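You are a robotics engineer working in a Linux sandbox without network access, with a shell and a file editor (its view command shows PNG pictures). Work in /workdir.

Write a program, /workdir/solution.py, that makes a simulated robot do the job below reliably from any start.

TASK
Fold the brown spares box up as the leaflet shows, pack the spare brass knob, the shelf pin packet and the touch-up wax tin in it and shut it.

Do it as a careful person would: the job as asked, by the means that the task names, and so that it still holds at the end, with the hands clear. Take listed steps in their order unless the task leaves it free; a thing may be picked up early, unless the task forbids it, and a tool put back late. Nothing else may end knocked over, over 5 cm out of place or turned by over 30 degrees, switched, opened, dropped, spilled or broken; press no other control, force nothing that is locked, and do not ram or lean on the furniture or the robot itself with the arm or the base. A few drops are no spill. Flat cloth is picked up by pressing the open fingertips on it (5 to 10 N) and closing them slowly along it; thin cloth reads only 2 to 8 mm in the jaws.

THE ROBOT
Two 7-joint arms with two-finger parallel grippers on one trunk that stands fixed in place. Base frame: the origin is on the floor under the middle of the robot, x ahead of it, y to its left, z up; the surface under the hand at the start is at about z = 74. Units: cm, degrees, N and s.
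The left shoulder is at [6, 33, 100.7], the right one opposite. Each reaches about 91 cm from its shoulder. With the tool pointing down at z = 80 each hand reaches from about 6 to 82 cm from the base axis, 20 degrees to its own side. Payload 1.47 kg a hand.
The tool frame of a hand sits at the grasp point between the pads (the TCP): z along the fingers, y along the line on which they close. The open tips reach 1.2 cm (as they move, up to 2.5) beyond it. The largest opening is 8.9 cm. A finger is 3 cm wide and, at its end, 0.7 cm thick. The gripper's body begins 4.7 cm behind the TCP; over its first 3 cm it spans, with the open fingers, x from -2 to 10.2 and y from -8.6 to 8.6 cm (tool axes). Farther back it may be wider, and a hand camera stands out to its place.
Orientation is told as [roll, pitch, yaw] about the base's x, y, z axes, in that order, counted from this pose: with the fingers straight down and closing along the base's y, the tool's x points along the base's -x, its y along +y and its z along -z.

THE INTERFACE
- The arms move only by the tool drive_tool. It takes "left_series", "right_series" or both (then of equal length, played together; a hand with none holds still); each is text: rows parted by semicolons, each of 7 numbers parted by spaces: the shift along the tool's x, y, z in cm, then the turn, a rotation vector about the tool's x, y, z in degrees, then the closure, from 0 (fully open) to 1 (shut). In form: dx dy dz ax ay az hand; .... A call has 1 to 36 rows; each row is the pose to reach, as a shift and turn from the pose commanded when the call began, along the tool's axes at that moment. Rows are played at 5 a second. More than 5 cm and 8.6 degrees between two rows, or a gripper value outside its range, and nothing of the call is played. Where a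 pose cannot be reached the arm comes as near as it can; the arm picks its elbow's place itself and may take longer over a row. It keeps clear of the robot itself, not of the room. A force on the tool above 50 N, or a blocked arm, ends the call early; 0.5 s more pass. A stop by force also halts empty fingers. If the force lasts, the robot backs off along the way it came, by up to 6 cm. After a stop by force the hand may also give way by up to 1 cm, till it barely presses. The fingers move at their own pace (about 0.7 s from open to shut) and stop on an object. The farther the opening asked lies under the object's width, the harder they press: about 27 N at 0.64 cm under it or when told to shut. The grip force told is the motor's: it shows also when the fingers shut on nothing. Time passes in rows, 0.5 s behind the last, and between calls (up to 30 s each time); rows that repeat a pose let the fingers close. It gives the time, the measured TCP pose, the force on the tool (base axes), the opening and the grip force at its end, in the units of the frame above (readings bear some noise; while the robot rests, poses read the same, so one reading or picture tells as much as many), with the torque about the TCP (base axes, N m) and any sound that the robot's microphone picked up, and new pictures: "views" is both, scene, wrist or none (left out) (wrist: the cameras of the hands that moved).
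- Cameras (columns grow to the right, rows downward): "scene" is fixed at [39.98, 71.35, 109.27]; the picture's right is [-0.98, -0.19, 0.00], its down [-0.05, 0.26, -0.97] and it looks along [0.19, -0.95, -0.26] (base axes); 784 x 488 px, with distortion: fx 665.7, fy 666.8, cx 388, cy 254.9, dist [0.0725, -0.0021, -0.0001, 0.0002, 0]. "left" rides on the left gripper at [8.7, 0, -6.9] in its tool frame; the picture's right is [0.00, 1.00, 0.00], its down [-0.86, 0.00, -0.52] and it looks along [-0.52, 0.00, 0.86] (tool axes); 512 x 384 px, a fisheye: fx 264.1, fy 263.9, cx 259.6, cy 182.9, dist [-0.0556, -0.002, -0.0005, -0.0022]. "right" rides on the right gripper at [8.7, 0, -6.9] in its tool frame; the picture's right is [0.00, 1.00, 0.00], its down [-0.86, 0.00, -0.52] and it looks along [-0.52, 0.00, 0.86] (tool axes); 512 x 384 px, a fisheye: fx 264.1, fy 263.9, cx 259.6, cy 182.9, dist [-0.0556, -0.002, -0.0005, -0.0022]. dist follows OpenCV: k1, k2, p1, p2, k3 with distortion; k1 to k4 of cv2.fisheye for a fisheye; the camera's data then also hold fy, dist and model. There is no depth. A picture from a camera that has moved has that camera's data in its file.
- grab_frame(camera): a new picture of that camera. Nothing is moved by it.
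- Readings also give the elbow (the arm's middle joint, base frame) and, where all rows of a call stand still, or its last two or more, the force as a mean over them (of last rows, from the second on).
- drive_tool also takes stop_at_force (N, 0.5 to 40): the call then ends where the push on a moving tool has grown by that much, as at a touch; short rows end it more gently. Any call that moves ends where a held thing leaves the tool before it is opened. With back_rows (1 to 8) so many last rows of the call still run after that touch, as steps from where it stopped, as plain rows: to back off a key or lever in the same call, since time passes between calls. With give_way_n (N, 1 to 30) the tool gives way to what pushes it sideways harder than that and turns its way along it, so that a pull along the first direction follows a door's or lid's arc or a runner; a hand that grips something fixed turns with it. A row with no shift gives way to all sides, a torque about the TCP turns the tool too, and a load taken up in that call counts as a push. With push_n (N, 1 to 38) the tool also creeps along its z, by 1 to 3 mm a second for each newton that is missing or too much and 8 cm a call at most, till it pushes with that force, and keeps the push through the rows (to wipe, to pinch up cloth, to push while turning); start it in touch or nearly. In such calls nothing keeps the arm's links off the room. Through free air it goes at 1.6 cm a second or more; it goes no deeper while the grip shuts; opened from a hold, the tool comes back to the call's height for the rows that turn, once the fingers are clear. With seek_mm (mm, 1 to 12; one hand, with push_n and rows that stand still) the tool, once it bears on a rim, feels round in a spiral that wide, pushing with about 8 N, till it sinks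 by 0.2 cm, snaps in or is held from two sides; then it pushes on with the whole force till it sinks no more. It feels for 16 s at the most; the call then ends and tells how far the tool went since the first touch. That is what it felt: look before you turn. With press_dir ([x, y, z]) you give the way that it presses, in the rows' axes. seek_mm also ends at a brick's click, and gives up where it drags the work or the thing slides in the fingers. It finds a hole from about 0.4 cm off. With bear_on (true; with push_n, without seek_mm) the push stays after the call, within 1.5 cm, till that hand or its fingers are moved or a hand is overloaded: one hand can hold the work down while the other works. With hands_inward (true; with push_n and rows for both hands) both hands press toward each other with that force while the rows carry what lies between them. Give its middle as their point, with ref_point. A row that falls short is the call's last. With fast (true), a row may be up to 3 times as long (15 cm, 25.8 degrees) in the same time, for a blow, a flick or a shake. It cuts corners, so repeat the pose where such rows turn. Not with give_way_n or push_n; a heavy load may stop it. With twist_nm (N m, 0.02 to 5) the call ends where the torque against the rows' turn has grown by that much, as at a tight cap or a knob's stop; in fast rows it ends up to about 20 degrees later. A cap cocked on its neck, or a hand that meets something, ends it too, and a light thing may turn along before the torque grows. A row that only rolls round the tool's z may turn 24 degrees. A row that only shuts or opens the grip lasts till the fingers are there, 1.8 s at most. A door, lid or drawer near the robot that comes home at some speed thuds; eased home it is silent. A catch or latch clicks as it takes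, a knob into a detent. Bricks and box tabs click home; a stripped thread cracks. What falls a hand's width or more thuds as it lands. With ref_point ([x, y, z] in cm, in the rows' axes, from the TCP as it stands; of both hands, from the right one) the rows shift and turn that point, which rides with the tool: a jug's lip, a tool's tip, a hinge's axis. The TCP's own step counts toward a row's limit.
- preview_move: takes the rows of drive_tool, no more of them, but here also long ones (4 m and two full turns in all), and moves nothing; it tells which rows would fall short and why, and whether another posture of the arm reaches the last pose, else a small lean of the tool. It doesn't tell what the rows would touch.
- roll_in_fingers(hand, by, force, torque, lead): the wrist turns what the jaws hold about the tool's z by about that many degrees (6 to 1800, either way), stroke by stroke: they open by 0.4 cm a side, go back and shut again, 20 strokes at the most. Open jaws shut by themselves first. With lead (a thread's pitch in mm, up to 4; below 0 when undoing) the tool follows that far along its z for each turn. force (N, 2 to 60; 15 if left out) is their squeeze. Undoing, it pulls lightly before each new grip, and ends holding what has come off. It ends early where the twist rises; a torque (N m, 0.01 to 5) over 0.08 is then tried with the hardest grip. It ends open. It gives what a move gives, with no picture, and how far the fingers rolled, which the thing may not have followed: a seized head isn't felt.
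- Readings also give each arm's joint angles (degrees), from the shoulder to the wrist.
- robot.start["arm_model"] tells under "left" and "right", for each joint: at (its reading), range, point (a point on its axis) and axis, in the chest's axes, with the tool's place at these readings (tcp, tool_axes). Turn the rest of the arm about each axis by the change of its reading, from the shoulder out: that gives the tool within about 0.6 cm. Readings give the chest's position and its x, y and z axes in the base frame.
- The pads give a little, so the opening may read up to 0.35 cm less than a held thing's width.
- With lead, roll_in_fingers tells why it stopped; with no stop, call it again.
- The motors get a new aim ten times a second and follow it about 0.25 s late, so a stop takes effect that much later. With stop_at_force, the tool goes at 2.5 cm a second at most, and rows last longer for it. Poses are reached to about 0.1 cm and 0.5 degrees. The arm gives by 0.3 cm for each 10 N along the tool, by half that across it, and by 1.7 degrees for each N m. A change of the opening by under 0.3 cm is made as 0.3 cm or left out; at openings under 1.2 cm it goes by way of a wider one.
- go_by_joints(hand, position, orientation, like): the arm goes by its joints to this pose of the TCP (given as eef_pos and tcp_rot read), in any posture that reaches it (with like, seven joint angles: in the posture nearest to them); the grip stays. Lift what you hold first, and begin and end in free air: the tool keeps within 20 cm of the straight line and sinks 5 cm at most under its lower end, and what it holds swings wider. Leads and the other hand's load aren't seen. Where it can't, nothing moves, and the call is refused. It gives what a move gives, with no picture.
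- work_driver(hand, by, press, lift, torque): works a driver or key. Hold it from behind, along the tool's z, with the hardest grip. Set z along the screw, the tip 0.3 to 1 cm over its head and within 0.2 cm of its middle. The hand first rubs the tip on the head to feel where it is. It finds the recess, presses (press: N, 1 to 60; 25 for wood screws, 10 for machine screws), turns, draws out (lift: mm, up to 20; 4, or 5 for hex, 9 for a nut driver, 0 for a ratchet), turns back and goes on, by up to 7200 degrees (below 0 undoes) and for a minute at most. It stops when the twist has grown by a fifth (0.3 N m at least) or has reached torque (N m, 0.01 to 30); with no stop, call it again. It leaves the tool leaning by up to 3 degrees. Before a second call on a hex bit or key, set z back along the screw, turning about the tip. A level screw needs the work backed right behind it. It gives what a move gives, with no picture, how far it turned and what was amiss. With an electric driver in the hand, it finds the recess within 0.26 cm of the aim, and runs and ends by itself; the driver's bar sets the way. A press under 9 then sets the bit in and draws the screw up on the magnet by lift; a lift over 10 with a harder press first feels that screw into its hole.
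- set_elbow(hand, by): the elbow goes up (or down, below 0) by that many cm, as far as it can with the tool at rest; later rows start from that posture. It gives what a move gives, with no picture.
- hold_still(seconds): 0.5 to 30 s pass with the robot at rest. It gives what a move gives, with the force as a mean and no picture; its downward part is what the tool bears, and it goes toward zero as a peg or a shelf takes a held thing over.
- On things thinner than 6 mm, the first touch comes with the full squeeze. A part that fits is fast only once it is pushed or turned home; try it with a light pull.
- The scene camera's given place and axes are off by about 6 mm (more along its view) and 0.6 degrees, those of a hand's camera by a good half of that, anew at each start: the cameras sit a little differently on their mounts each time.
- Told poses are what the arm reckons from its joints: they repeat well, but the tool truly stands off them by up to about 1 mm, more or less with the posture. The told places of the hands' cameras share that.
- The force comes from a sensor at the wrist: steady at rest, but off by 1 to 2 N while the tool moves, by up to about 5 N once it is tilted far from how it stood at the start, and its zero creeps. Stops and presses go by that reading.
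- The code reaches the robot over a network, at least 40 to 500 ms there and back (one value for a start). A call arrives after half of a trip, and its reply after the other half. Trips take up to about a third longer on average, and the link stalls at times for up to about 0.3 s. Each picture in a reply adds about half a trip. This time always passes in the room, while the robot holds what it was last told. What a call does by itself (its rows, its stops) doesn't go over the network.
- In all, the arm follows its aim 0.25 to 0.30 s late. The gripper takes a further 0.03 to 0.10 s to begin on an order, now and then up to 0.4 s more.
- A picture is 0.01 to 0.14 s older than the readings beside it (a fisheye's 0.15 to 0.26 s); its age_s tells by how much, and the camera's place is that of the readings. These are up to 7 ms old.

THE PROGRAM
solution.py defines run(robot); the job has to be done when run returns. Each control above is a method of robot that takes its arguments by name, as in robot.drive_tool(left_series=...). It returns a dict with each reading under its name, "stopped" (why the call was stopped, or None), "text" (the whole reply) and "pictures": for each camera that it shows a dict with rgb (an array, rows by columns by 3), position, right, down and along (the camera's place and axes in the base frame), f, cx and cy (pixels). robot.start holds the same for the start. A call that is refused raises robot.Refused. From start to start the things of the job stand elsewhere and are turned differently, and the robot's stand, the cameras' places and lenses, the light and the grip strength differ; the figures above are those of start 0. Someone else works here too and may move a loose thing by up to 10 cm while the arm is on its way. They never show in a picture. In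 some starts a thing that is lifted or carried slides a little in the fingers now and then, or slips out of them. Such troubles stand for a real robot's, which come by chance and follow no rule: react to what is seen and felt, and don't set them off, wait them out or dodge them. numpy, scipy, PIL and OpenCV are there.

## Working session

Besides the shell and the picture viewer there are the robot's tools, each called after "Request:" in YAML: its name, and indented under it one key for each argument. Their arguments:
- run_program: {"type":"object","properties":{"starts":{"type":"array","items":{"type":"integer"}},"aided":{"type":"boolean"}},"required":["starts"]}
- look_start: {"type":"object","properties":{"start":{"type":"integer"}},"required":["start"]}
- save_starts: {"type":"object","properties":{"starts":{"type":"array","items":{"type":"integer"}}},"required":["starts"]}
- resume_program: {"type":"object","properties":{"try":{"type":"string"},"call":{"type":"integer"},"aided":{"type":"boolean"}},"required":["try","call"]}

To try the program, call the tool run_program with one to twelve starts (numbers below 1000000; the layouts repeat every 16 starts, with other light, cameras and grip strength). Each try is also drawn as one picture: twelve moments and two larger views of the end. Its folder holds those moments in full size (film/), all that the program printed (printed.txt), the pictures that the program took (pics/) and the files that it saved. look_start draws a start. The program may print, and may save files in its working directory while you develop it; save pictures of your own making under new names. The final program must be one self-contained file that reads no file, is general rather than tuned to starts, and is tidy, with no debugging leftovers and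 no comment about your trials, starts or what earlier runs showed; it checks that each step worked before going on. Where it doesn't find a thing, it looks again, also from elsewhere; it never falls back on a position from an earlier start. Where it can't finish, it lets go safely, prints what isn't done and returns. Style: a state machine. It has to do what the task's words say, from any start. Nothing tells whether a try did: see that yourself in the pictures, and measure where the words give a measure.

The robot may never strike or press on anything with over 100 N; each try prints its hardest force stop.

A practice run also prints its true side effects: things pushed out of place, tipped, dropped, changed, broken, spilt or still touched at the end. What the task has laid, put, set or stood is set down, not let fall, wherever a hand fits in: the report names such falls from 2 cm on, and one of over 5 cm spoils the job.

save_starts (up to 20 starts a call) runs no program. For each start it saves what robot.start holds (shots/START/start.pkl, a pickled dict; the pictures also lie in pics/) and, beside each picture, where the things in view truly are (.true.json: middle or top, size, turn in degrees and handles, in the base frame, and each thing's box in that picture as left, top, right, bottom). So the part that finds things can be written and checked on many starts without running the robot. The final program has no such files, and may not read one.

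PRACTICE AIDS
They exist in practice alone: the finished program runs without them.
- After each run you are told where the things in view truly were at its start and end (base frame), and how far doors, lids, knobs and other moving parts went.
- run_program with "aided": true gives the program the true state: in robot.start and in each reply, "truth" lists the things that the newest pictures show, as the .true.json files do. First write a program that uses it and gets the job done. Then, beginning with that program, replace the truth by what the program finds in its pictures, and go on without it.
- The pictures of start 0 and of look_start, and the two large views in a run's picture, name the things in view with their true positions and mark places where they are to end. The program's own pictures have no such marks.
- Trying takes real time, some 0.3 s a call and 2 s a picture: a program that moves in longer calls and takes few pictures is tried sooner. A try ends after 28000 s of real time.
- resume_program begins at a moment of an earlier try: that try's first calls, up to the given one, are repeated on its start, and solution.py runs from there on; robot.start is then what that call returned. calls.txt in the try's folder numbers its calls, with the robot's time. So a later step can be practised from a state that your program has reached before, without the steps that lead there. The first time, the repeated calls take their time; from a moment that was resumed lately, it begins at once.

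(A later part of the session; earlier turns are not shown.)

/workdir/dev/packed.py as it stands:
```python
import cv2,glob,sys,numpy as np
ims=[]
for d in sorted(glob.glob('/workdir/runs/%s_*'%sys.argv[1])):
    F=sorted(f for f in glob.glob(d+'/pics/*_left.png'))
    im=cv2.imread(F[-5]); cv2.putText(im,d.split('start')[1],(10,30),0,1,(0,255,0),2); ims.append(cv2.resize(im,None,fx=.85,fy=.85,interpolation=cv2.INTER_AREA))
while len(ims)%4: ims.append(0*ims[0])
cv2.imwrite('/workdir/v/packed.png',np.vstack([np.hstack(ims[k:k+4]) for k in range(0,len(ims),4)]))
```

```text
truly, parts that move: brown spares box front wall turns from 90 (shut) to 0 (open) degrees: -0 at the start, -0 to 93 on the way, 89.4 at the end; brown spares box wall top turns from 90 (shut) to 0 (open) degrees: -0 at the start, -0 to 97.8 on the way, 85.5 at the end; brown spares box inner wall turns from 90 (shut) to 0 (open) degrees: 0 at the start, 0 to 104.8 on the way, 94.3 at the end; brown spares box left front ear turns from 90 (shut) to 0 (open) degrees: -0 at the start, -9.4 to 146.8 on the way, 89.6 at the end; brown spares box right front ear turns from 90 (shut) to 0 (open) degrees: -0 at the start, -12.2 to 147.2 on the way, 89.6 at the end; brown spares box left side turns from 90 (shut) to 0 (open) degrees: -0 at the start, -0 to 141 on the way, 90.4 at the end; brown spares box right side turns from 90 (shut) to 0 (open) degrees: -0 at the start, -0 to 142.2 on the way, 90 at the end; brown spares box back wall turns from 90 (shut) to 0 (open) degrees: -0 at the start, -0.5 to 90.5 on the way, 88.8 at the end
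The box is folded, packed and shut.

start 130: the program ran to its end; ended at 701 s after 338 calls; force stops 0; side effects: none; picture: runs/060_start130/film.png
truly, at the start (base frame, cm): brown spares box middle [63.5, -9.5, 74.1], turned 149.0 degrees; spare brass knob middle [59.1, 26.1, 75.8], turned -73.0 degrees; brown spares box inside top [63.4, -9.6, 74.3], turned 149.0 degrees; shelf pin packet middle [66.6, 28.4, 75.3], turned -67.0 degrees; touch-up wax tin middle [74.0, 30.7, 75.3], turned -73.0 degrees; spares dish middle [66.6, 28.4, 74.7], turned -73.0 degrees; brown spares box right back ear middle [49.6, -12.3, 74.1], turned to 0.0 degrees (shut 90.0, open 0.0); brown spares box right side middle [54.4, -4.1, 74.1], turned to -0.0 degrees (shut 90.0, open 0.0); brown spares box right lid wing middle [45.6, -20.9, 74.1], turned to 0.0 degrees (shut 90.0, open 0.0); brown spares box back wall middle [58.6, -17.7, 74.1], turned to -0.0 degrees (shut 90.0, open 0.0); brown spares box lid middle [54.0, -25.5, 74.1], turned to 0.0 degrees (shut 90.0, open 0.0); brown spares box right front ear middle [59.4, 4.3, 74.1], turned to -0.0 degrees (shut 90.0, open 0.0); brown spares box front wall middle [68.4, -1.3, 74.1], turned to -0.0 degrees (shut 90.0, open 0.0); brown spares box lid flap middle [49.6, -32.9, 74.1], turned to 0.0 degrees (shut 90.0, open 0.0); brown spares box wall top middle [69.8, 1.1, 74.1], turned to -0.0 degrees (shut 90.0, open 0.0); brown spares box left back ear middle [67.7, -23.1, 74.1], turned to 0.0 degrees (shut 90.0, open 0.0)
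truly, at the end (base frame, cm): brown spares box middle [49.9, -4.6, 74.1], turned -175.0 degrees; brown spares box inside top [49.9, -4.8, 74.3], turned -175.0 degrees; brown spares box wall top middle [49.4, 2.2, 79.0], turned to 86.1 degrees (shut 90.0, open 0.0); brown spares box front wall middle [49.4, 2.5, 76.6], turned to 89.5 degrees (shut 90.0, open 0.0); brown spares box inner wall middle [49.4, 1.9, 76.6], turned to 94.4 degrees (shut 90.0, open 0.0); brown spares box lid flap middle [49.4, 1.5, 77.0], turned to 87.7 degrees (shut 90.0, open 0.0); brown spares box lid middle [50.0, -5.2, 79.0], turned to 90.9 degrees (shut 90.0, open 0.0); brown spares box right lid wing middle [42.2, -5.5, 77.1], turned to 87.8 degrees (shut 90.0, open 0.0); brown spares box right side middle [41.8, -5.3, 76.6], turned to 89.9 degrees (shut 90.0, open 0.0); brown spares box left side middle [58.1, -4.0, 76.6], turned to 90.0 degrees (shut 90.0, open 0.0); spares dish middle [66.6, 28.4, 74.7], turned -73.0 degrees; brown spares box back wall middle [50.5, -11.8, 76.6], turned to 89.1 degrees (shut 90.0, open 0.0); brown spares box right back ear middle [45.0, -11.9, 76.5], turned to 89.5 degrees (shut 90.0, open 0.0); spares box leaflet middle [90.0, -14.8, 87.3], turned -94.0 degrees
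truly, parts that move: brown spares box right back ear turns from 90 (shut) to 0 (open) degrees: 0 at the start, -11.5 to 152.2 on the way, 89.5 at the end; brown spares box right side turns from 90 (shut) to 0 (open) degrees: -0 at the start, -0 to 141.8 on the way, 89.9 at the end; brown spares box right lid wing turns from 90 (shut) to 0 (open) degrees: 0 at the start, 0 to 104.8 on the way, 87.8 at the end; brown spares box back wall turns from 90 (shut) to 0 (open) degrees: -0 at the start, -0.4 to 90.5 on the way, 89.1 at the end; brown spares box lid turns from 90 (shut) to 0 (open) degrees: 0 at the start, -0.2 to 90.9 on the way, 90.9 at the end; brown spares box right front ear turns from 90 (shut) to 0 (open) degrees: -0 at the start, -11.2 to 147.3 on the way, 89.6 at the end; brown spares box front wall turns from 90 (shut) to 0 (open) degrees: -0 at the start, -0 to 93.3 on the way, 89.5 at the end; brown spares box lid flap turns from 90 (shut) to 0 (open) degrees: 0 at the start, 0 to 112.5 on the way, 87.7 at the end
The box is folded, packed and shut.

start 131: the program ran to its end; ended at 757 s after 335 calls; force stops 0; side effects: none; picture: runs/060_start131/film.png
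truly, at the start (base frame, cm): brown spares box middle [57.3, -7.0, 74.1], turned -178.0 degrees; spare brass knob middle [56.7, 33.4, 75.8], turned -147.0 degrees; brown spares box inside top [57.3, -7.2, 74.3], turned -178.0 degrees; shelf pin packet middle [61.0, 26.9, 75.3], turned -141.0 degrees; touch-up wax tin middle [65.2, 20.3, 75.3], turned -147.0 degrees; brown spares box right side middle [46.7, -7.4, 74.1], turned to -0.0 degrees (shut 90.0, open 0.0); brown spares box right back ear middle [47.1, -16.9, 74.1], turned to 0.0 degrees (shut 90.0, open 0.0); brown spares box right front ear middle [46.4, 2.3, 74.1], turned to -0.0 degrees (shut 90.0, open 0.0); brown spares box right lid wing middle [48.5, -26.3, 74.1], turned to 0.0 degrees (shut 90.0, open 0.0); brown spares box back wall middle [57.7, -16.6, 74.1], turned to -0.0 degrees (shut 90.0, open 0.0); brown spares box front wall middle [56.9, 2.6, 74.1], turned to -0.0 degrees (shut 90.0, open 0.0); brown spares box wall top middle [56.8, 5.3, 74.1], turned to -0.0 degrees (shut 90.0, open 0.0); spares dish middle [61.0, 26.9, 74.7], turned -147.0 degrees; brown spares box lid middle [58.0, -25.6, 74.1], turned to 0.0 degrees (shut 90.0, open 0.0); brown spares box inner wall middle [56.7, 8.0, 74.1], turned to 0.0 degrees (shut 90.0, open 0.0); brown spares box left side middle [67.9, -6.6, 74.1], turned to -0.0 degrees (shut 90.0, open 0.0)
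truly, at the end (base frame, cm): brown spares box middle [51.5, -5.1, 74.1], turned -176.0 degrees; brown spares box inside top [51.5, -5.3, 74.3], turned -176.0 degrees; brown spares box wall top middle [51.0, 1.7, 79.0], turned to 85.9 degrees (shut 90.0, open 0.0); brown spares box front wall middle [50.9, 2.0, 76.6], turned to 89.5 degrees (shut 90.0, open 0.0); brown spares box inner wall middle [51.0, 1.4, 76.6], turned to 94.6 degrees (shut 90.0, open 0.0); brown spares box lid flap middle [51.0, 1.0, 77.0], turned to 87.8 degrees (shut 90.0, open 0.0); spares dish middle [61.0, 26.9, 74.7], turned -147.0 degrees; brown spares box lid middle [51.5, -5.7, 78.9], turned to 90.8 degrees (shut 90.0, open 0.0); brown spares box left lid wing middle [59.2, -4.8, 77.1], turned to 87.8 degrees (shut 90.0, open 0.0); brown spares box right lid wing middle [43.7, -6.0, 77.1], turned to 87.8 degrees (shut 90.0, open 0.0); brown spares box left side middle [59.6, -4.5, 76.6], turned to 90.0 degrees (shut 90.0, open 0.0); brown spares box right side middle [43.3, -5.8, 76.6], turned to 90.0 degrees (shut 90.0, open 0.0); brown spares box back wall middle [52.0, -12.3, 76.6], turned to 89.2 degrees (shut 90.0, open 0.0); spares box leaflet middle [88.8, -9.0, 87.3], turned -84.0 degrees
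truly, parts that move: brown spares box right side turns from 90 (shut) to 0 (open) degrees: -0 at the start, -0.6 to 142.5 on the way, 90 at the end; brown spares box right back ear turns from 90 (shut) to 0 (open) degrees: 0 at the start, -12.8 to 150.2 on the way, 89.5 at the end; brown spares box right front ear turns from 90 (shut) to 0 (open) degrees: -0 at the start, -12.5 to 146.8 on the way, 89.6 at the end; brown spares box right lid wing turns from 90 (shut) to 0 (open) degrees: 0 at the start, 0 to 104.4 on the way, 87.8 at the end; brown spares box back wall turns from 90 (shut) to 0 (open) degrees: -0 at the start, -0.7 to 90.5 on the way, 89.2 at the end; brown spares box front wall turns from 90 (shut) to 0 (open) degrees: -0 at the start, -0 to 92.6 on the way, 89.5 at the end; brown spares box wall top turns from 90 (shut) to 0 (open) degrees: -0 at the start, -0 to 98 on the way, 85.9 at the end; brown spares box lid turns from 90 (shut) to 0 (open) degrees: 0 at the start, -0.2 to 90.8 on the way, 90.8 at the end
The box is folded, packed and shut.

start 144: the program ran to its end; ended at 722 s after 337 calls; force stops 0; side effects: none; picture: runs/060_start144/film.png
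truly, at the start (base frame, cm): brown spares box middle [60.2, -16.4, 74.1], turned 159.0 degrees; spare brass knob middle [55.8, 15.2, 75.8], turned -113.0 degrees; brown spares box inside top [60.2, -16.6, 74.3], turned 159.0 degrees; shelf pin packet middle [63.0, 12.1, 75.3], turned -107.0 degrees; touch-up wax tin middle [70.2, 9.1, 75.3], turned -113.0 degrees; brown spares box back wall middle [56.8, -25.4, 74.1], turned to -0.0 degrees (shut 90.0, open 0.0); brown spares box lid middle [53.7, -33.9, 74.1], turned to -0.0 degrees (shut 90.0, open 0.0); brown spares box left back ear middle [66.7, -29.0, 74.1], turned to 0.0 degrees (shut 90.0, open 0.0); brown spares box left lid wing middle [62.5, -37.5, 74.1], turned to 0.0 degrees (shut 90.0, open 0.0); brown spares box right lid wing middle [44.7, -30.8, 74.1], turned to 0.0 degrees (shut 90.0, open 0.0); brown spares box right back ear middle [47.0, -21.6, 74.1], turned to 0.0 degrees (shut 90.0, open 0.0); brown spares box lid flap middle [50.6, -41.9, 74.1], turned to 0.0 degrees (shut 90.0, open 0.0); brown spares box left side middle [70.1, -20.1, 74.1], turned to -0.0 degrees (shut 90.0, open 0.0); brown spares box right side middle [50.3, -12.7, 74.1], turned to -0.0 degrees (shut 90.0, open 0.0); brown spares box front wall middle [63.6, -7.5, 74.1], turned to -0.0 degrees (shut 90.0, open 0.0); brown spares box left front ear middle [73.5, -11.0, 74.1], turned to -0.0 degrees (shut 90.0, open 0.0)
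truly, at the end (base frame, cm): brown spares box middle [49.6, -11.3, 74.1], turned -173.0 degrees; brown spares box inside top [49.7, -11.4, 74.3], turned -173.0 degrees; brown spares box wall top middle [48.8, -4.5, 79.0], turned to 85.8 degrees (shut 90.0, open 0.0); brown spares box front wall middle [48.7, -4.2, 76.6], turned to 89.5 degrees (shut 90.0, open 0.0); brown spares box inner wall middle [48.8, -4.8, 76.6], turned to 94.5 degrees (shut 90.0, open 0.0); brown spares box lid flap middle [48.9, -5.2, 77.0], turned to 86.8 degrees (shut 90.0, open 0.0); spares dish middle [63.0, 12.1, 74.7], turned -113.0 degrees; brown spares box lid middle [49.7, -11.9, 79.0], turned to 91.8 degrees (shut 90.0, open 0.0); brown spares box left lid wing middle [57.4, -10.6, 77.1], turned to 87.8 degrees (shut 90.0, open 0.0); brown spares box right lid wing middle [42.0, -12.6, 77.1], turned to 87.6 degrees (shut 90.0, open 0.0); brown spares box left side middle [57.7, -10.2, 76.6], turned to 90.0 degrees (shut 90.0, open 0.0); brown spares box right side middle [41.5, -12.3, 76.6], turned to 89.2 degrees (shut 90.0, open 0.0); brown spares box back wall middle [50.6, -18.5, 76.6], turned to 88.1 degrees (shut 90.0, open 0.0); brown spares box right back ear middle [45.1, -18.8, 76.6], turned to 89.6 degrees (shut 90.0, open 0.0)
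truly, parts that move: brown spares box back wall turns from 90 (shut) to 0 (open) degrees: -0 at the start, -0.5 to 90.5 on the way, 88.1 at the end; brown spares box lid turns from 90 (shut) to 0 (open) degrees: -0 at the start, -0.2 to 91.8 on the way, 91.8 at the end; brown spares box left back ear turns from 90 (shut) to 0 (open) degrees: 0 at the start, -9.6 to 153.7 on the way, 90.2 at the end; brown spares box left lid wing turns from 90 (shut) to 0 (open) degrees: 0 at the start, 0 to 104.7 on the way, 87.8 at the end; brown spares box right lid wing turns from 90 (shut) to 0 (open) degrees: 0 at the start, 0 to 104.5 on the way, 87.6 at the end; brown spares box right back ear turns from 90 (shut) to 0 (open) degrees: 0 at the start, -13.2 to 153.4 on the way, 89.6 at the end; brown spares box lid flap turns from 90 (shut) to 0 (open) degrees: 0 at the start, 0 to 116.8 on the way, 86.8 at the end; brown spares box left side turns from 90 (shut) to 0 (open) degrees: -0 at the start, -0 to 140.9 on the way, 90 at the end
The box is folded, packed and shut.

start 146: the program ran to its end; ended at 753 s after 338 calls; force stops 0; side effects: none; picture: runs/060_start146/film.png
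truly, at the start (base frame, cm): brown spares box middle [63.5, -9.5, 74.1], turned 149.0 degrees; spare brass knob middle [59.1, 26.1, 75.8], turned -73.0 degrees; brown spares box inside top [63.4, -9.6, 74.3], turned 149.0 degrees; shelf pin packet middle [66.5, 28.4, 75.3], turned -67.0 degrees; touch-up wax tin middle [74.0, 30.7, 75.3], turned -73.0 degrees; brown spares box right back ear middle [49.6, -12.3, 74.1], turned to 0.0 degrees (shut 90.0, open 0.0); brown spares box right lid wing middle [45.6, -20.9, 74.1], turned to 0.0 degrees (shut 90.0, open 0.0); brown spares box right side middle [54.4, -4.1, 74.1], turned to -0.0 degrees (shut 90.0, open 0.0); brown spares box back wall middle [58.6, -17.7, 74.1], turned to -0.0 degrees (shut 90.0, open 0.0); brown spares box lid middle [54.0, -25.5, 74.1], turned to 0.0 degrees (shut 90.0, open 0.0); brown spares box right front ear middle [59.4, 4.3, 74.1], turned to -0.0 degrees (shut 90.0, open 0.0); brown spares box lid flap middle [49.6, -32.9, 74.1], turned to 0.0 degrees (shut 90.0, open 0.0); spares dish middle [66.5, 28.4, 74.7], turned -73.0 degrees
truly, at the end (base frame, cm): brown spares box middle [50.0, -4.7, 74.1], turned -173.0 degrees; brown spares box inside top [50.0, -4.8, 74.3], turned -173.0 degrees; brown spares box wall top middle [49.1, 2.1, 79.0], turned to 83.3 degrees (shut 90.0, open 0.0); brown spares box front wall middle [49.1, 2.5, 76.6], turned to 89.5 degrees (shut 90.0, open 0.0); brown spares box inner wall middle [49.2, 1.8, 76.7], turned to 96.2 degrees (shut 90.0, open 0.0); brown spares box lid flap middle [49.2, 1.4, 77.0], turned to 88.0 degrees (shut 90.0, open 0.0); brown spares box lid middle [50.0, -5.3, 79.0], turned to 91.4 degrees (shut 90.0, open 0.0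); brown spares box right lid wing middle [42.3, -5.9, 77.2], turned to 87.8 degrees (shut 90.0, open 0.0); brown spares box right side middle [41.9, -5.7, 76.6], turned to 90.0 degrees (shut 90.0, open 0.0); brown spares box left side middle [58.1, -3.7, 76.6], turned to 90.0 degrees (shut 90.0, open 0.0); spares dish middle [66.5, 28.4, 74.7], turned -73.0 degrees; brown spares box back wall middle [50.8, -11.8, 76.6], turned to 88.4 degrees (shut 90.0, open 0.0); brown spares box right back ear middle [45.4, -12.1, 76.5], turned to 89.5 degrees (shut 90.0, open 0.0); spares box leaflet middle [90.0, -14.8, 87.3], turned -94.0 degrees
truly, parts that move: brown spares box right back ear turns from 90 (shut) to 0 (open) degrees: 0 at the start, -10.3 to 150.9 on the way, 89.5 at the end; brown spares box right lid wing turns from 90 (shut) to 0 (open) degrees: 0 at the start, 0 to 104.3 on the way, 87.8 at the end; brown spares box right side turns from 90 (shut) to 0 (open) degrees: -0 at the start, -0.1 to 141.3 on the way, 90 at the end; brown spares box back wall turns from 90 (shut) to 0 (open) degrees: -0 at the start, -0.4 to 90.5 on the way, 88.4 at the end; brown spares box lid turns from 90 (shut) to 0 (open) degrees: 0 at the start, -0.2 to 91.4 on the way, 91.4 at the end; brown spares box right front ear turns from 90 (shut) to 0 (open) degrees: -0 at the start, -10 to 145.9 on the way, 89.6 at the end; brown spares box lid flap turns from 90 (shut) to 0 (open) degrees: 0 at the start, 0 to 118.5 on the way, 88 at the end; brown spares box left lid wing turns from 90 (shut) to 0 (open) degrees: 0 at the start, 0 to 105.1 on the way, 87.8 at the end
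The box is folded, packed and shut.

start 153: the program ran to its end; ended at 751 s after 371 calls; force stops 0; side effects: none; picture: runs/060_start153/film.png
truly, at the start (base frame, cm): brown spares box middle [64.3, -5.3, 74.1], turned -174.0 degrees; spare brass knob middle [72.8, 30.0, 75.8], turned -114.0 degrees; brown spares box inside top [64.3, -5.5, 74.3], turned -174.0 degrees; shelf pin packet middle [80.0, 26.9, 75.3], turned -108.0 degrees; touch-up wax tin middle [87.1, 23.7, 75.3], turned -114.0 degrees; brown spares box right side middle [53.8, -6.4, 74.1], turned to -0.0 degrees (shut 90.0, open 0.0); brown spares box right back ear middle [54.8, -15.9, 74.1], turned to 0.0 degrees (shut 90.0, open 0.0); brown spares box right front ear middle [52.8, 3.3, 74.1], turned to -0.0 degrees (shut 90.0, open 0.0); brown spares box back wall middle [65.3, -14.8, 74.1], turned to -0.0 degrees (shut 90.0, open 0.0); brown spares box front wall middle [63.3, 4.2, 74.1], turned to -0.0 degrees (shut 90.0, open 0.0); brown spares box right lid wing middle [56.8, -25.1, 74.1], turned to 0.0 degrees (shut 90.0, open 0.0); brown spares box wall top middle [63.0, 7.0, 74.1], turned to -0.0 degrees (shut 90.0, open 0.0); brown spares box inner wall middle [62.7, 9.6, 74.1], turned to 0.0 degrees (shut 90.0, open 0.0); brown spares box lid middle [66.2, -23.8, 74.1], turned to 0.0 degrees (shut 90.0, open 0.0); brown spares box left side middle [74.8, -4.2, 74.1], turned to -0.0 degrees (shut 90.0, open 0.0); brown spares box left back ear middle [75.8, -13.6, 74.1], turned to 0.0 degrees (shut 90.0, open 0.0)
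truly, at the end (base frame, cm): brown spares box middle [57.2, -5.2, 74.1], turned -180.0 degrees; brown spares box inside top [57.2, -5.4, 74.3], turned -180.0 degrees; brown spares box wall top middle [57.1, 1.6, 79.0], turned to 83.6 degrees (shut 90.0, open 0.0); brown spares box front wall middle [57.1, 1.9, 76.6], turned to 89.5 degrees (shut 90.0, open 0.0); brown spares box inner wall middle [57.1, 1.3, 76.7], turned to 96.8 degrees (shut 90.0, open 0.0); brown spares box lid flap middle [57.1, 0.9, 77.0], turned to 86.9 degrees (shut 90.0, open 0.0); brown spares box lid middle [57.2, -5.9, 79.0], turned to 91.5 degrees (shut 90.0, open 0.0); brown spares box right lid wing middle [49.4, -5.6, 77.2], turned to 87.8 degrees (shut 90.0, open 0.0); brown spares box left side middle [65.3, -5.2, 76.6], turned to 90.0 degrees (shut 90.0, open 0.0); brown spares box right side middle [49.0, -5.3, 76.6], turned to 90.0 degrees (shut 90.0, open 0.0); spares dish middle [80.0, 26.9, 74.7], turned -114.0 degrees; brown spares box back wall middle [57.2, -12.5, 76.6], turned to 88.3 degrees (shut 90.0, open 0.0)
truly, parts that move: brown spares box right side turns from 90 (shut) to 0 (open) degrees: -0 at the start, -2.7 to 142.2 on the way, 90 at the end; brown spares box right back ear turns from 90 (shut) to 0 (open) degrees: 0 at the start, -12.3 to 151.4 on the way, 89.5 at the end; brown spares box right front ear turns from 90 (shut) to 0 (open) degrees: -0 at the start, -12.1 to 145.6 on the way, 89.6 at the end; brown spares box back wall turns from 90 (shut) to 0 (open) degrees: -0 at the start, -0.7 to 90.5 on the way, 88.3 at the end; brown spares box front wall turns from 90 (shut) to 0 (open) degrees: -0 at the start, -0.1 to 95.4 on the way, 89.5 at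 the end; brown spares box right lid wing turns from 90 (shut) to 0 (open) degrees: 0 at the start, 0 to 105.3 on the way, 87.8 at the end; brown spares box wall top turns from 90 (shut) to 0 (open) degrees: -0 at the start, -0 to 98.4 on the way, 83.6 at the end; brown spares box inner wall turns from 90 (shut) to 0 (open) degrees: 0 at the start, 0 to 110 on the way, 96.8 at the end
The box is folded, packed and shut.

start 500007: the program ran to its end; ended at 680 s after 338 calls; force stops 0; side effects: none; picture: runs/060_start500007/film.png
truly, at the start (base frame, cm): brown spares box middle [64.2, -5.4, 74.1], turned -163.0 degrees; spare brass knob middle [76.0, 29.0, 75.8], turned 126.0 degrees; brown spares box inside top [64.3, -5.5, 74.3], turned -163.0 degrees; shelf pin packet middle [69.7, 24.4, 75.3], turned 132.0 degrees; touch-up wax tin middle [63.4, 19.8, 75.3], turned 126.0 degrees; brown spares box right side middle [54.1, -8.5, 74.1], turned to -0.0 degrees (shut 90.0, open 0.0); brown spares box right back ear middle [57.0, -17.6, 74.1], turned to 0.0 degrees (shut 90.0, open 0.0); brown spares box right front ear middle [51.2, 0.8, 74.1], turned to -0.0 degrees (shut 90.0, open 0.0); brown spares box right lid wing middle [60.8, -26.3, 74.1], turned to 0.0 degrees (shut 90.0, open 0.0); brown spares box back wall middle [67.1, -14.5, 74.1], turned to -0.0 degrees (shut 90.0, open 0.0); brown spares box front wall middle [61.4, 3.8, 74.1], turned to -0.0 degrees (shut 90.0, open 0.0); brown spares box wall top middle [60.5, 6.4, 74.1], turned to -0.0 degrees (shut 90.0, open 0.0); brown spares box inner wall middle [59.7, 9.0, 74.1], turned to 0.0 degrees (shut 90.0, open 0.0); brown spares box lid middle [69.7, -23.1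, 74.1], turned to 0.0 degrees (shut 90.0, open 0.0); brown spares box left side middle [74.3, -2.2, 74.1], turned to -0.0 degrees (shut 90.0, open 0.0); brown spares box left back ear middle [77.1, -11.3, 74.1], turned to 0.0 degrees (shut 90.0, open 0.0)
truly, at the end (base frame, cm): brown spares box middle [51.9, -5.9, 74.1], turned -176.0 degrees; brown spares box inside top [51.9, -6.1, 74.3], turned -176.0 degrees; brown spares box wall top middle [51.4, 0.9, 79.0], turned to 86.9 degrees (shut 90.0, open 0.0); brown spares box front wall middle [51.4, 1.3, 76.6], turned to 89.4 degrees (shut 90.0, open 0.0); brown spares box inner wall middle [51.4, 0.6, 76.6], turned to 92.9 degrees (shut 90.0, open 0.0); brown spares box lid flap middle [51.4, 0.2, 77.0], turned to 87.7 degrees (shut 90.0, open 0.0); brown spares box lid middle [51.9, -6.5, 78.9], turned to 91.4 degrees (shut 90.0, open 0.0); brown spares box right lid wing middle [44.1, -6.8, 77.1], turned to 87.8 degrees (shut 90.0, open 0.0); brown spares box left lid wing middle [59.6, -5.7, 77.1], turned to 87.8 degrees (shut 90.0, open 0.0); brown spares box right side middle [43.7, -6.5, 76.6], turned to 90.0 degrees (shut 90.0, open 0.0); brown spares box left side middle [60.0, -5.3, 76.6], turned to 89.9 degrees (shut 90.0, open 0.0); spares dish middle [69.6, 24.7, 74.7], turned 125.0 degrees; brown spares box back wall middle [52.4, -13.1, 76.6], turned to 88.7 degrees (shut 90.0, open 0.0); brown spares box right back ear middle [46.9, -13.1, 76.5], turned to 89.5 degrees (shut 90.0, open 0.0)
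truly, parts that move: brown spares box right side turns from 90 (shut) to 0 (open) degrees: -0 at the start, -0.5 to 142.4 on the way, 90 at the end; brown spares box right back ear turns from 90 (shut) to 0 (open) degrees: 0 at the start, -12.4 to 150.1 on the way, 89.5 at the end; brown spares box right front ear turns from 90 (shut) to 0 (open) degrees: -0 at the start, -12.2 to 146.3 on the way, 89.6 at the end; brown spares box right lid wing turns from 90 (shut) to 0 (open) degrees: 0 at the start, 0 to 104.6 on the way, 87.8 at the end; brown spares box back wall turns from 90 (shut) to 0 (open) degrees: -0 at the start, -0.7 to 90.5 on the way, 88.7 at the end; brown spares box front wall turns from 90 (shut) to 0 (open) degrees: -0 at the start, -0 to 93.4 on the way, 89.4 at the end; brown spares box wall top turns from 90 (shut) to 0 (open) degrees: -0 at the start, -0 to 98 on the way, 86.9 at the end; brown spares box inner wall turns from 90 (shut) to 0 (open) degrees: 0 at the start, 0 to 99.3 on the way, 92.9 at the end
The box is folded, packed and shut.
```

```bash
cd /workdir && cmp solution.py dev/solution_059.py && echo same && python dev/packed.py 060 && ls -la v/packed.png
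```

```text
same
-rw-r--r-- 1 agent agent 2204624 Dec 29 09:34 v/packed.png
```

View /workdir/v/packed.png

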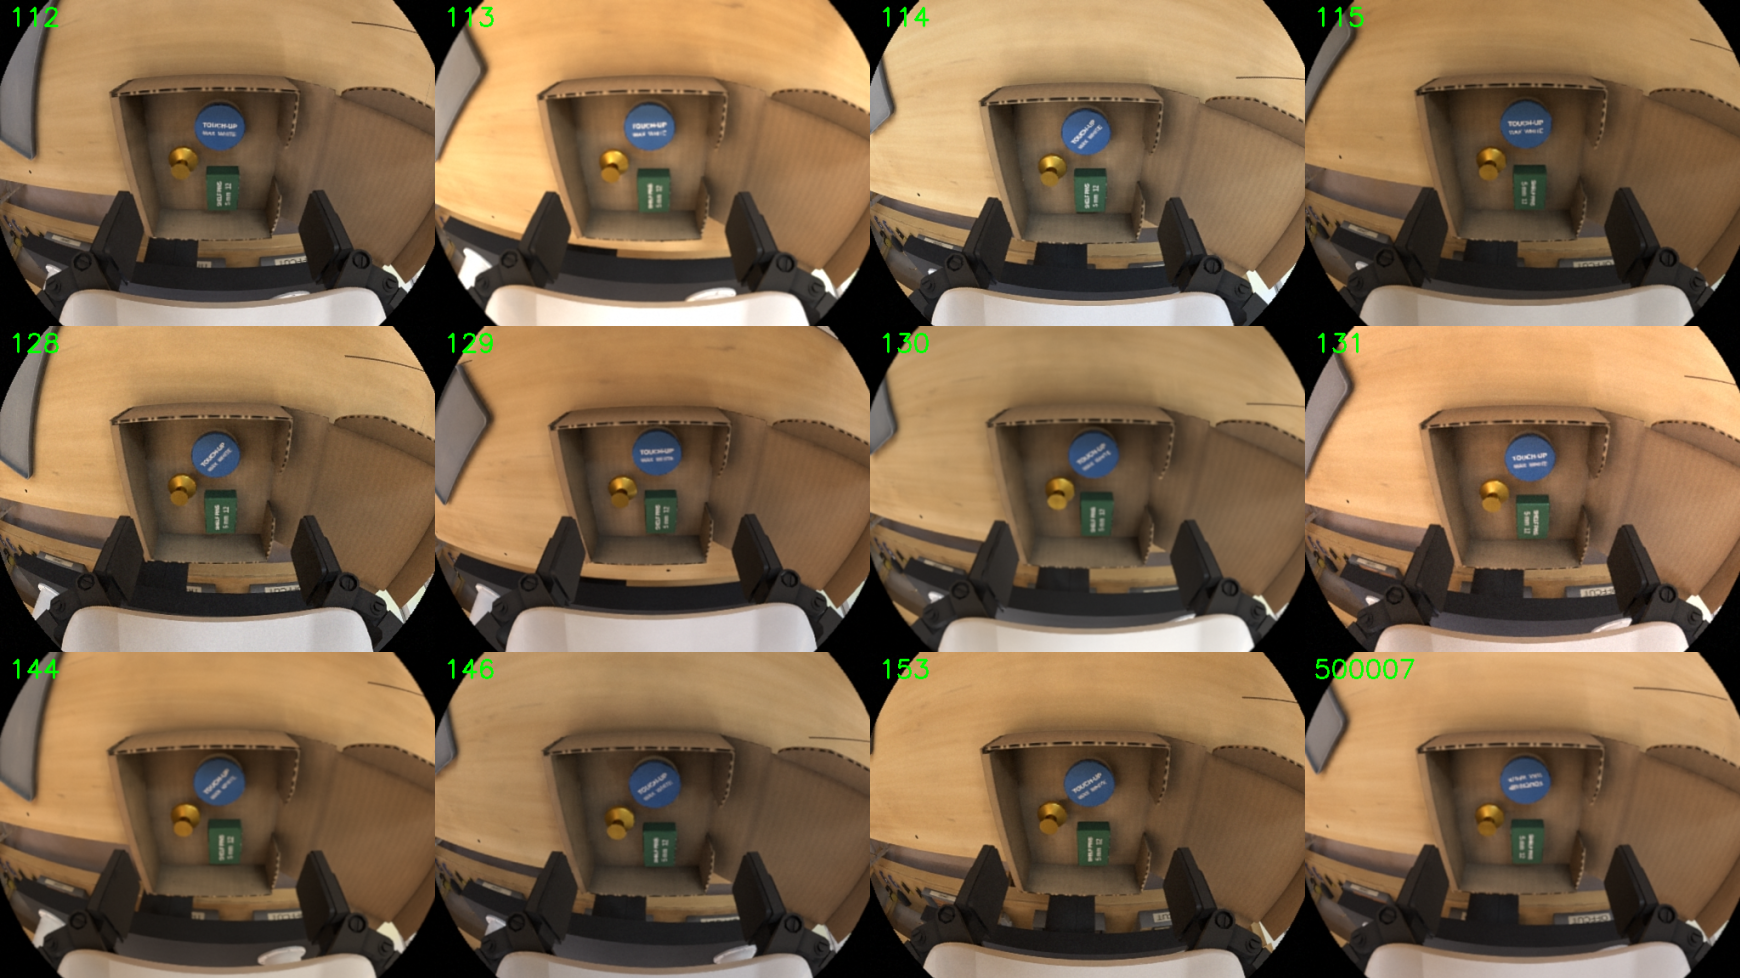

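```bash
cd /workdir && python -c "import ast;ast.parse(open('solution.py').read());print('parses')" && grep -nE "^\s*(import|from) " solution.py; echo ---; grep -nE "\bopen\(|truth|pickle|imwrite|imread|np\.(load|save)|\.save\(" solution.py; echo "--- (none above = clean)"; wc -l solution.py; sed -n 1,30p solution.py
```

```text
parses
6:import re
7:from collections import Counter, namedtuple
8:from contextlib import suppress
9:from itertools import product
11:import cv2
12:import numpy as np
13:from scipy.ndimage import maximum_filter
14:from scipy.spatial.transform import Rotation
---
--- (none above = clean)
1638 solution.py
"""Folds the spares box as its leaflet shows, packs the three spares in it and shuts it.

Units are cm, degrees and N. Most poses are given in the box frame: its origin lies on the
table under the middle of the box's floor, X points to the near side wall, Y to the lid, Z up.
"""
import re
from collections import Counter, namedtuple
from contextlib import suppress
from itertools import product

import cv2
import numpy as np
from scipy.ndimage import maximum_filter
from scipy.spatial.transform import Rotation

HANDS = ('left', 'right')
X, Y, Z = np.eye(3)
TOOL_DOWN = np.diag([-1.0, 1.0, -1.0])
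OPEN = 8.88
FINGER_HALF = 1.5       # half a finger's width
SHUT_HALF = 0.53        # half the thickness of the two shut fingertips
SHOULDER = {'left': np.array([6, 33, 100.7]), 'right': np.array([6, -33, 100.7])}
TABLE_Z = 74.0

Pose = namedtuple('Pose', 'p R gap')
Fit = namedtuple('Fit', 'box fold agreement score')
Grasp = namedtuple('Grasp', 'R heading nod width room')
Panel = namedtuple('Panel', 'parent outward outline cut')
Spare = namedtuple('Spare', 'length width height colours spot hand_yaw')
```

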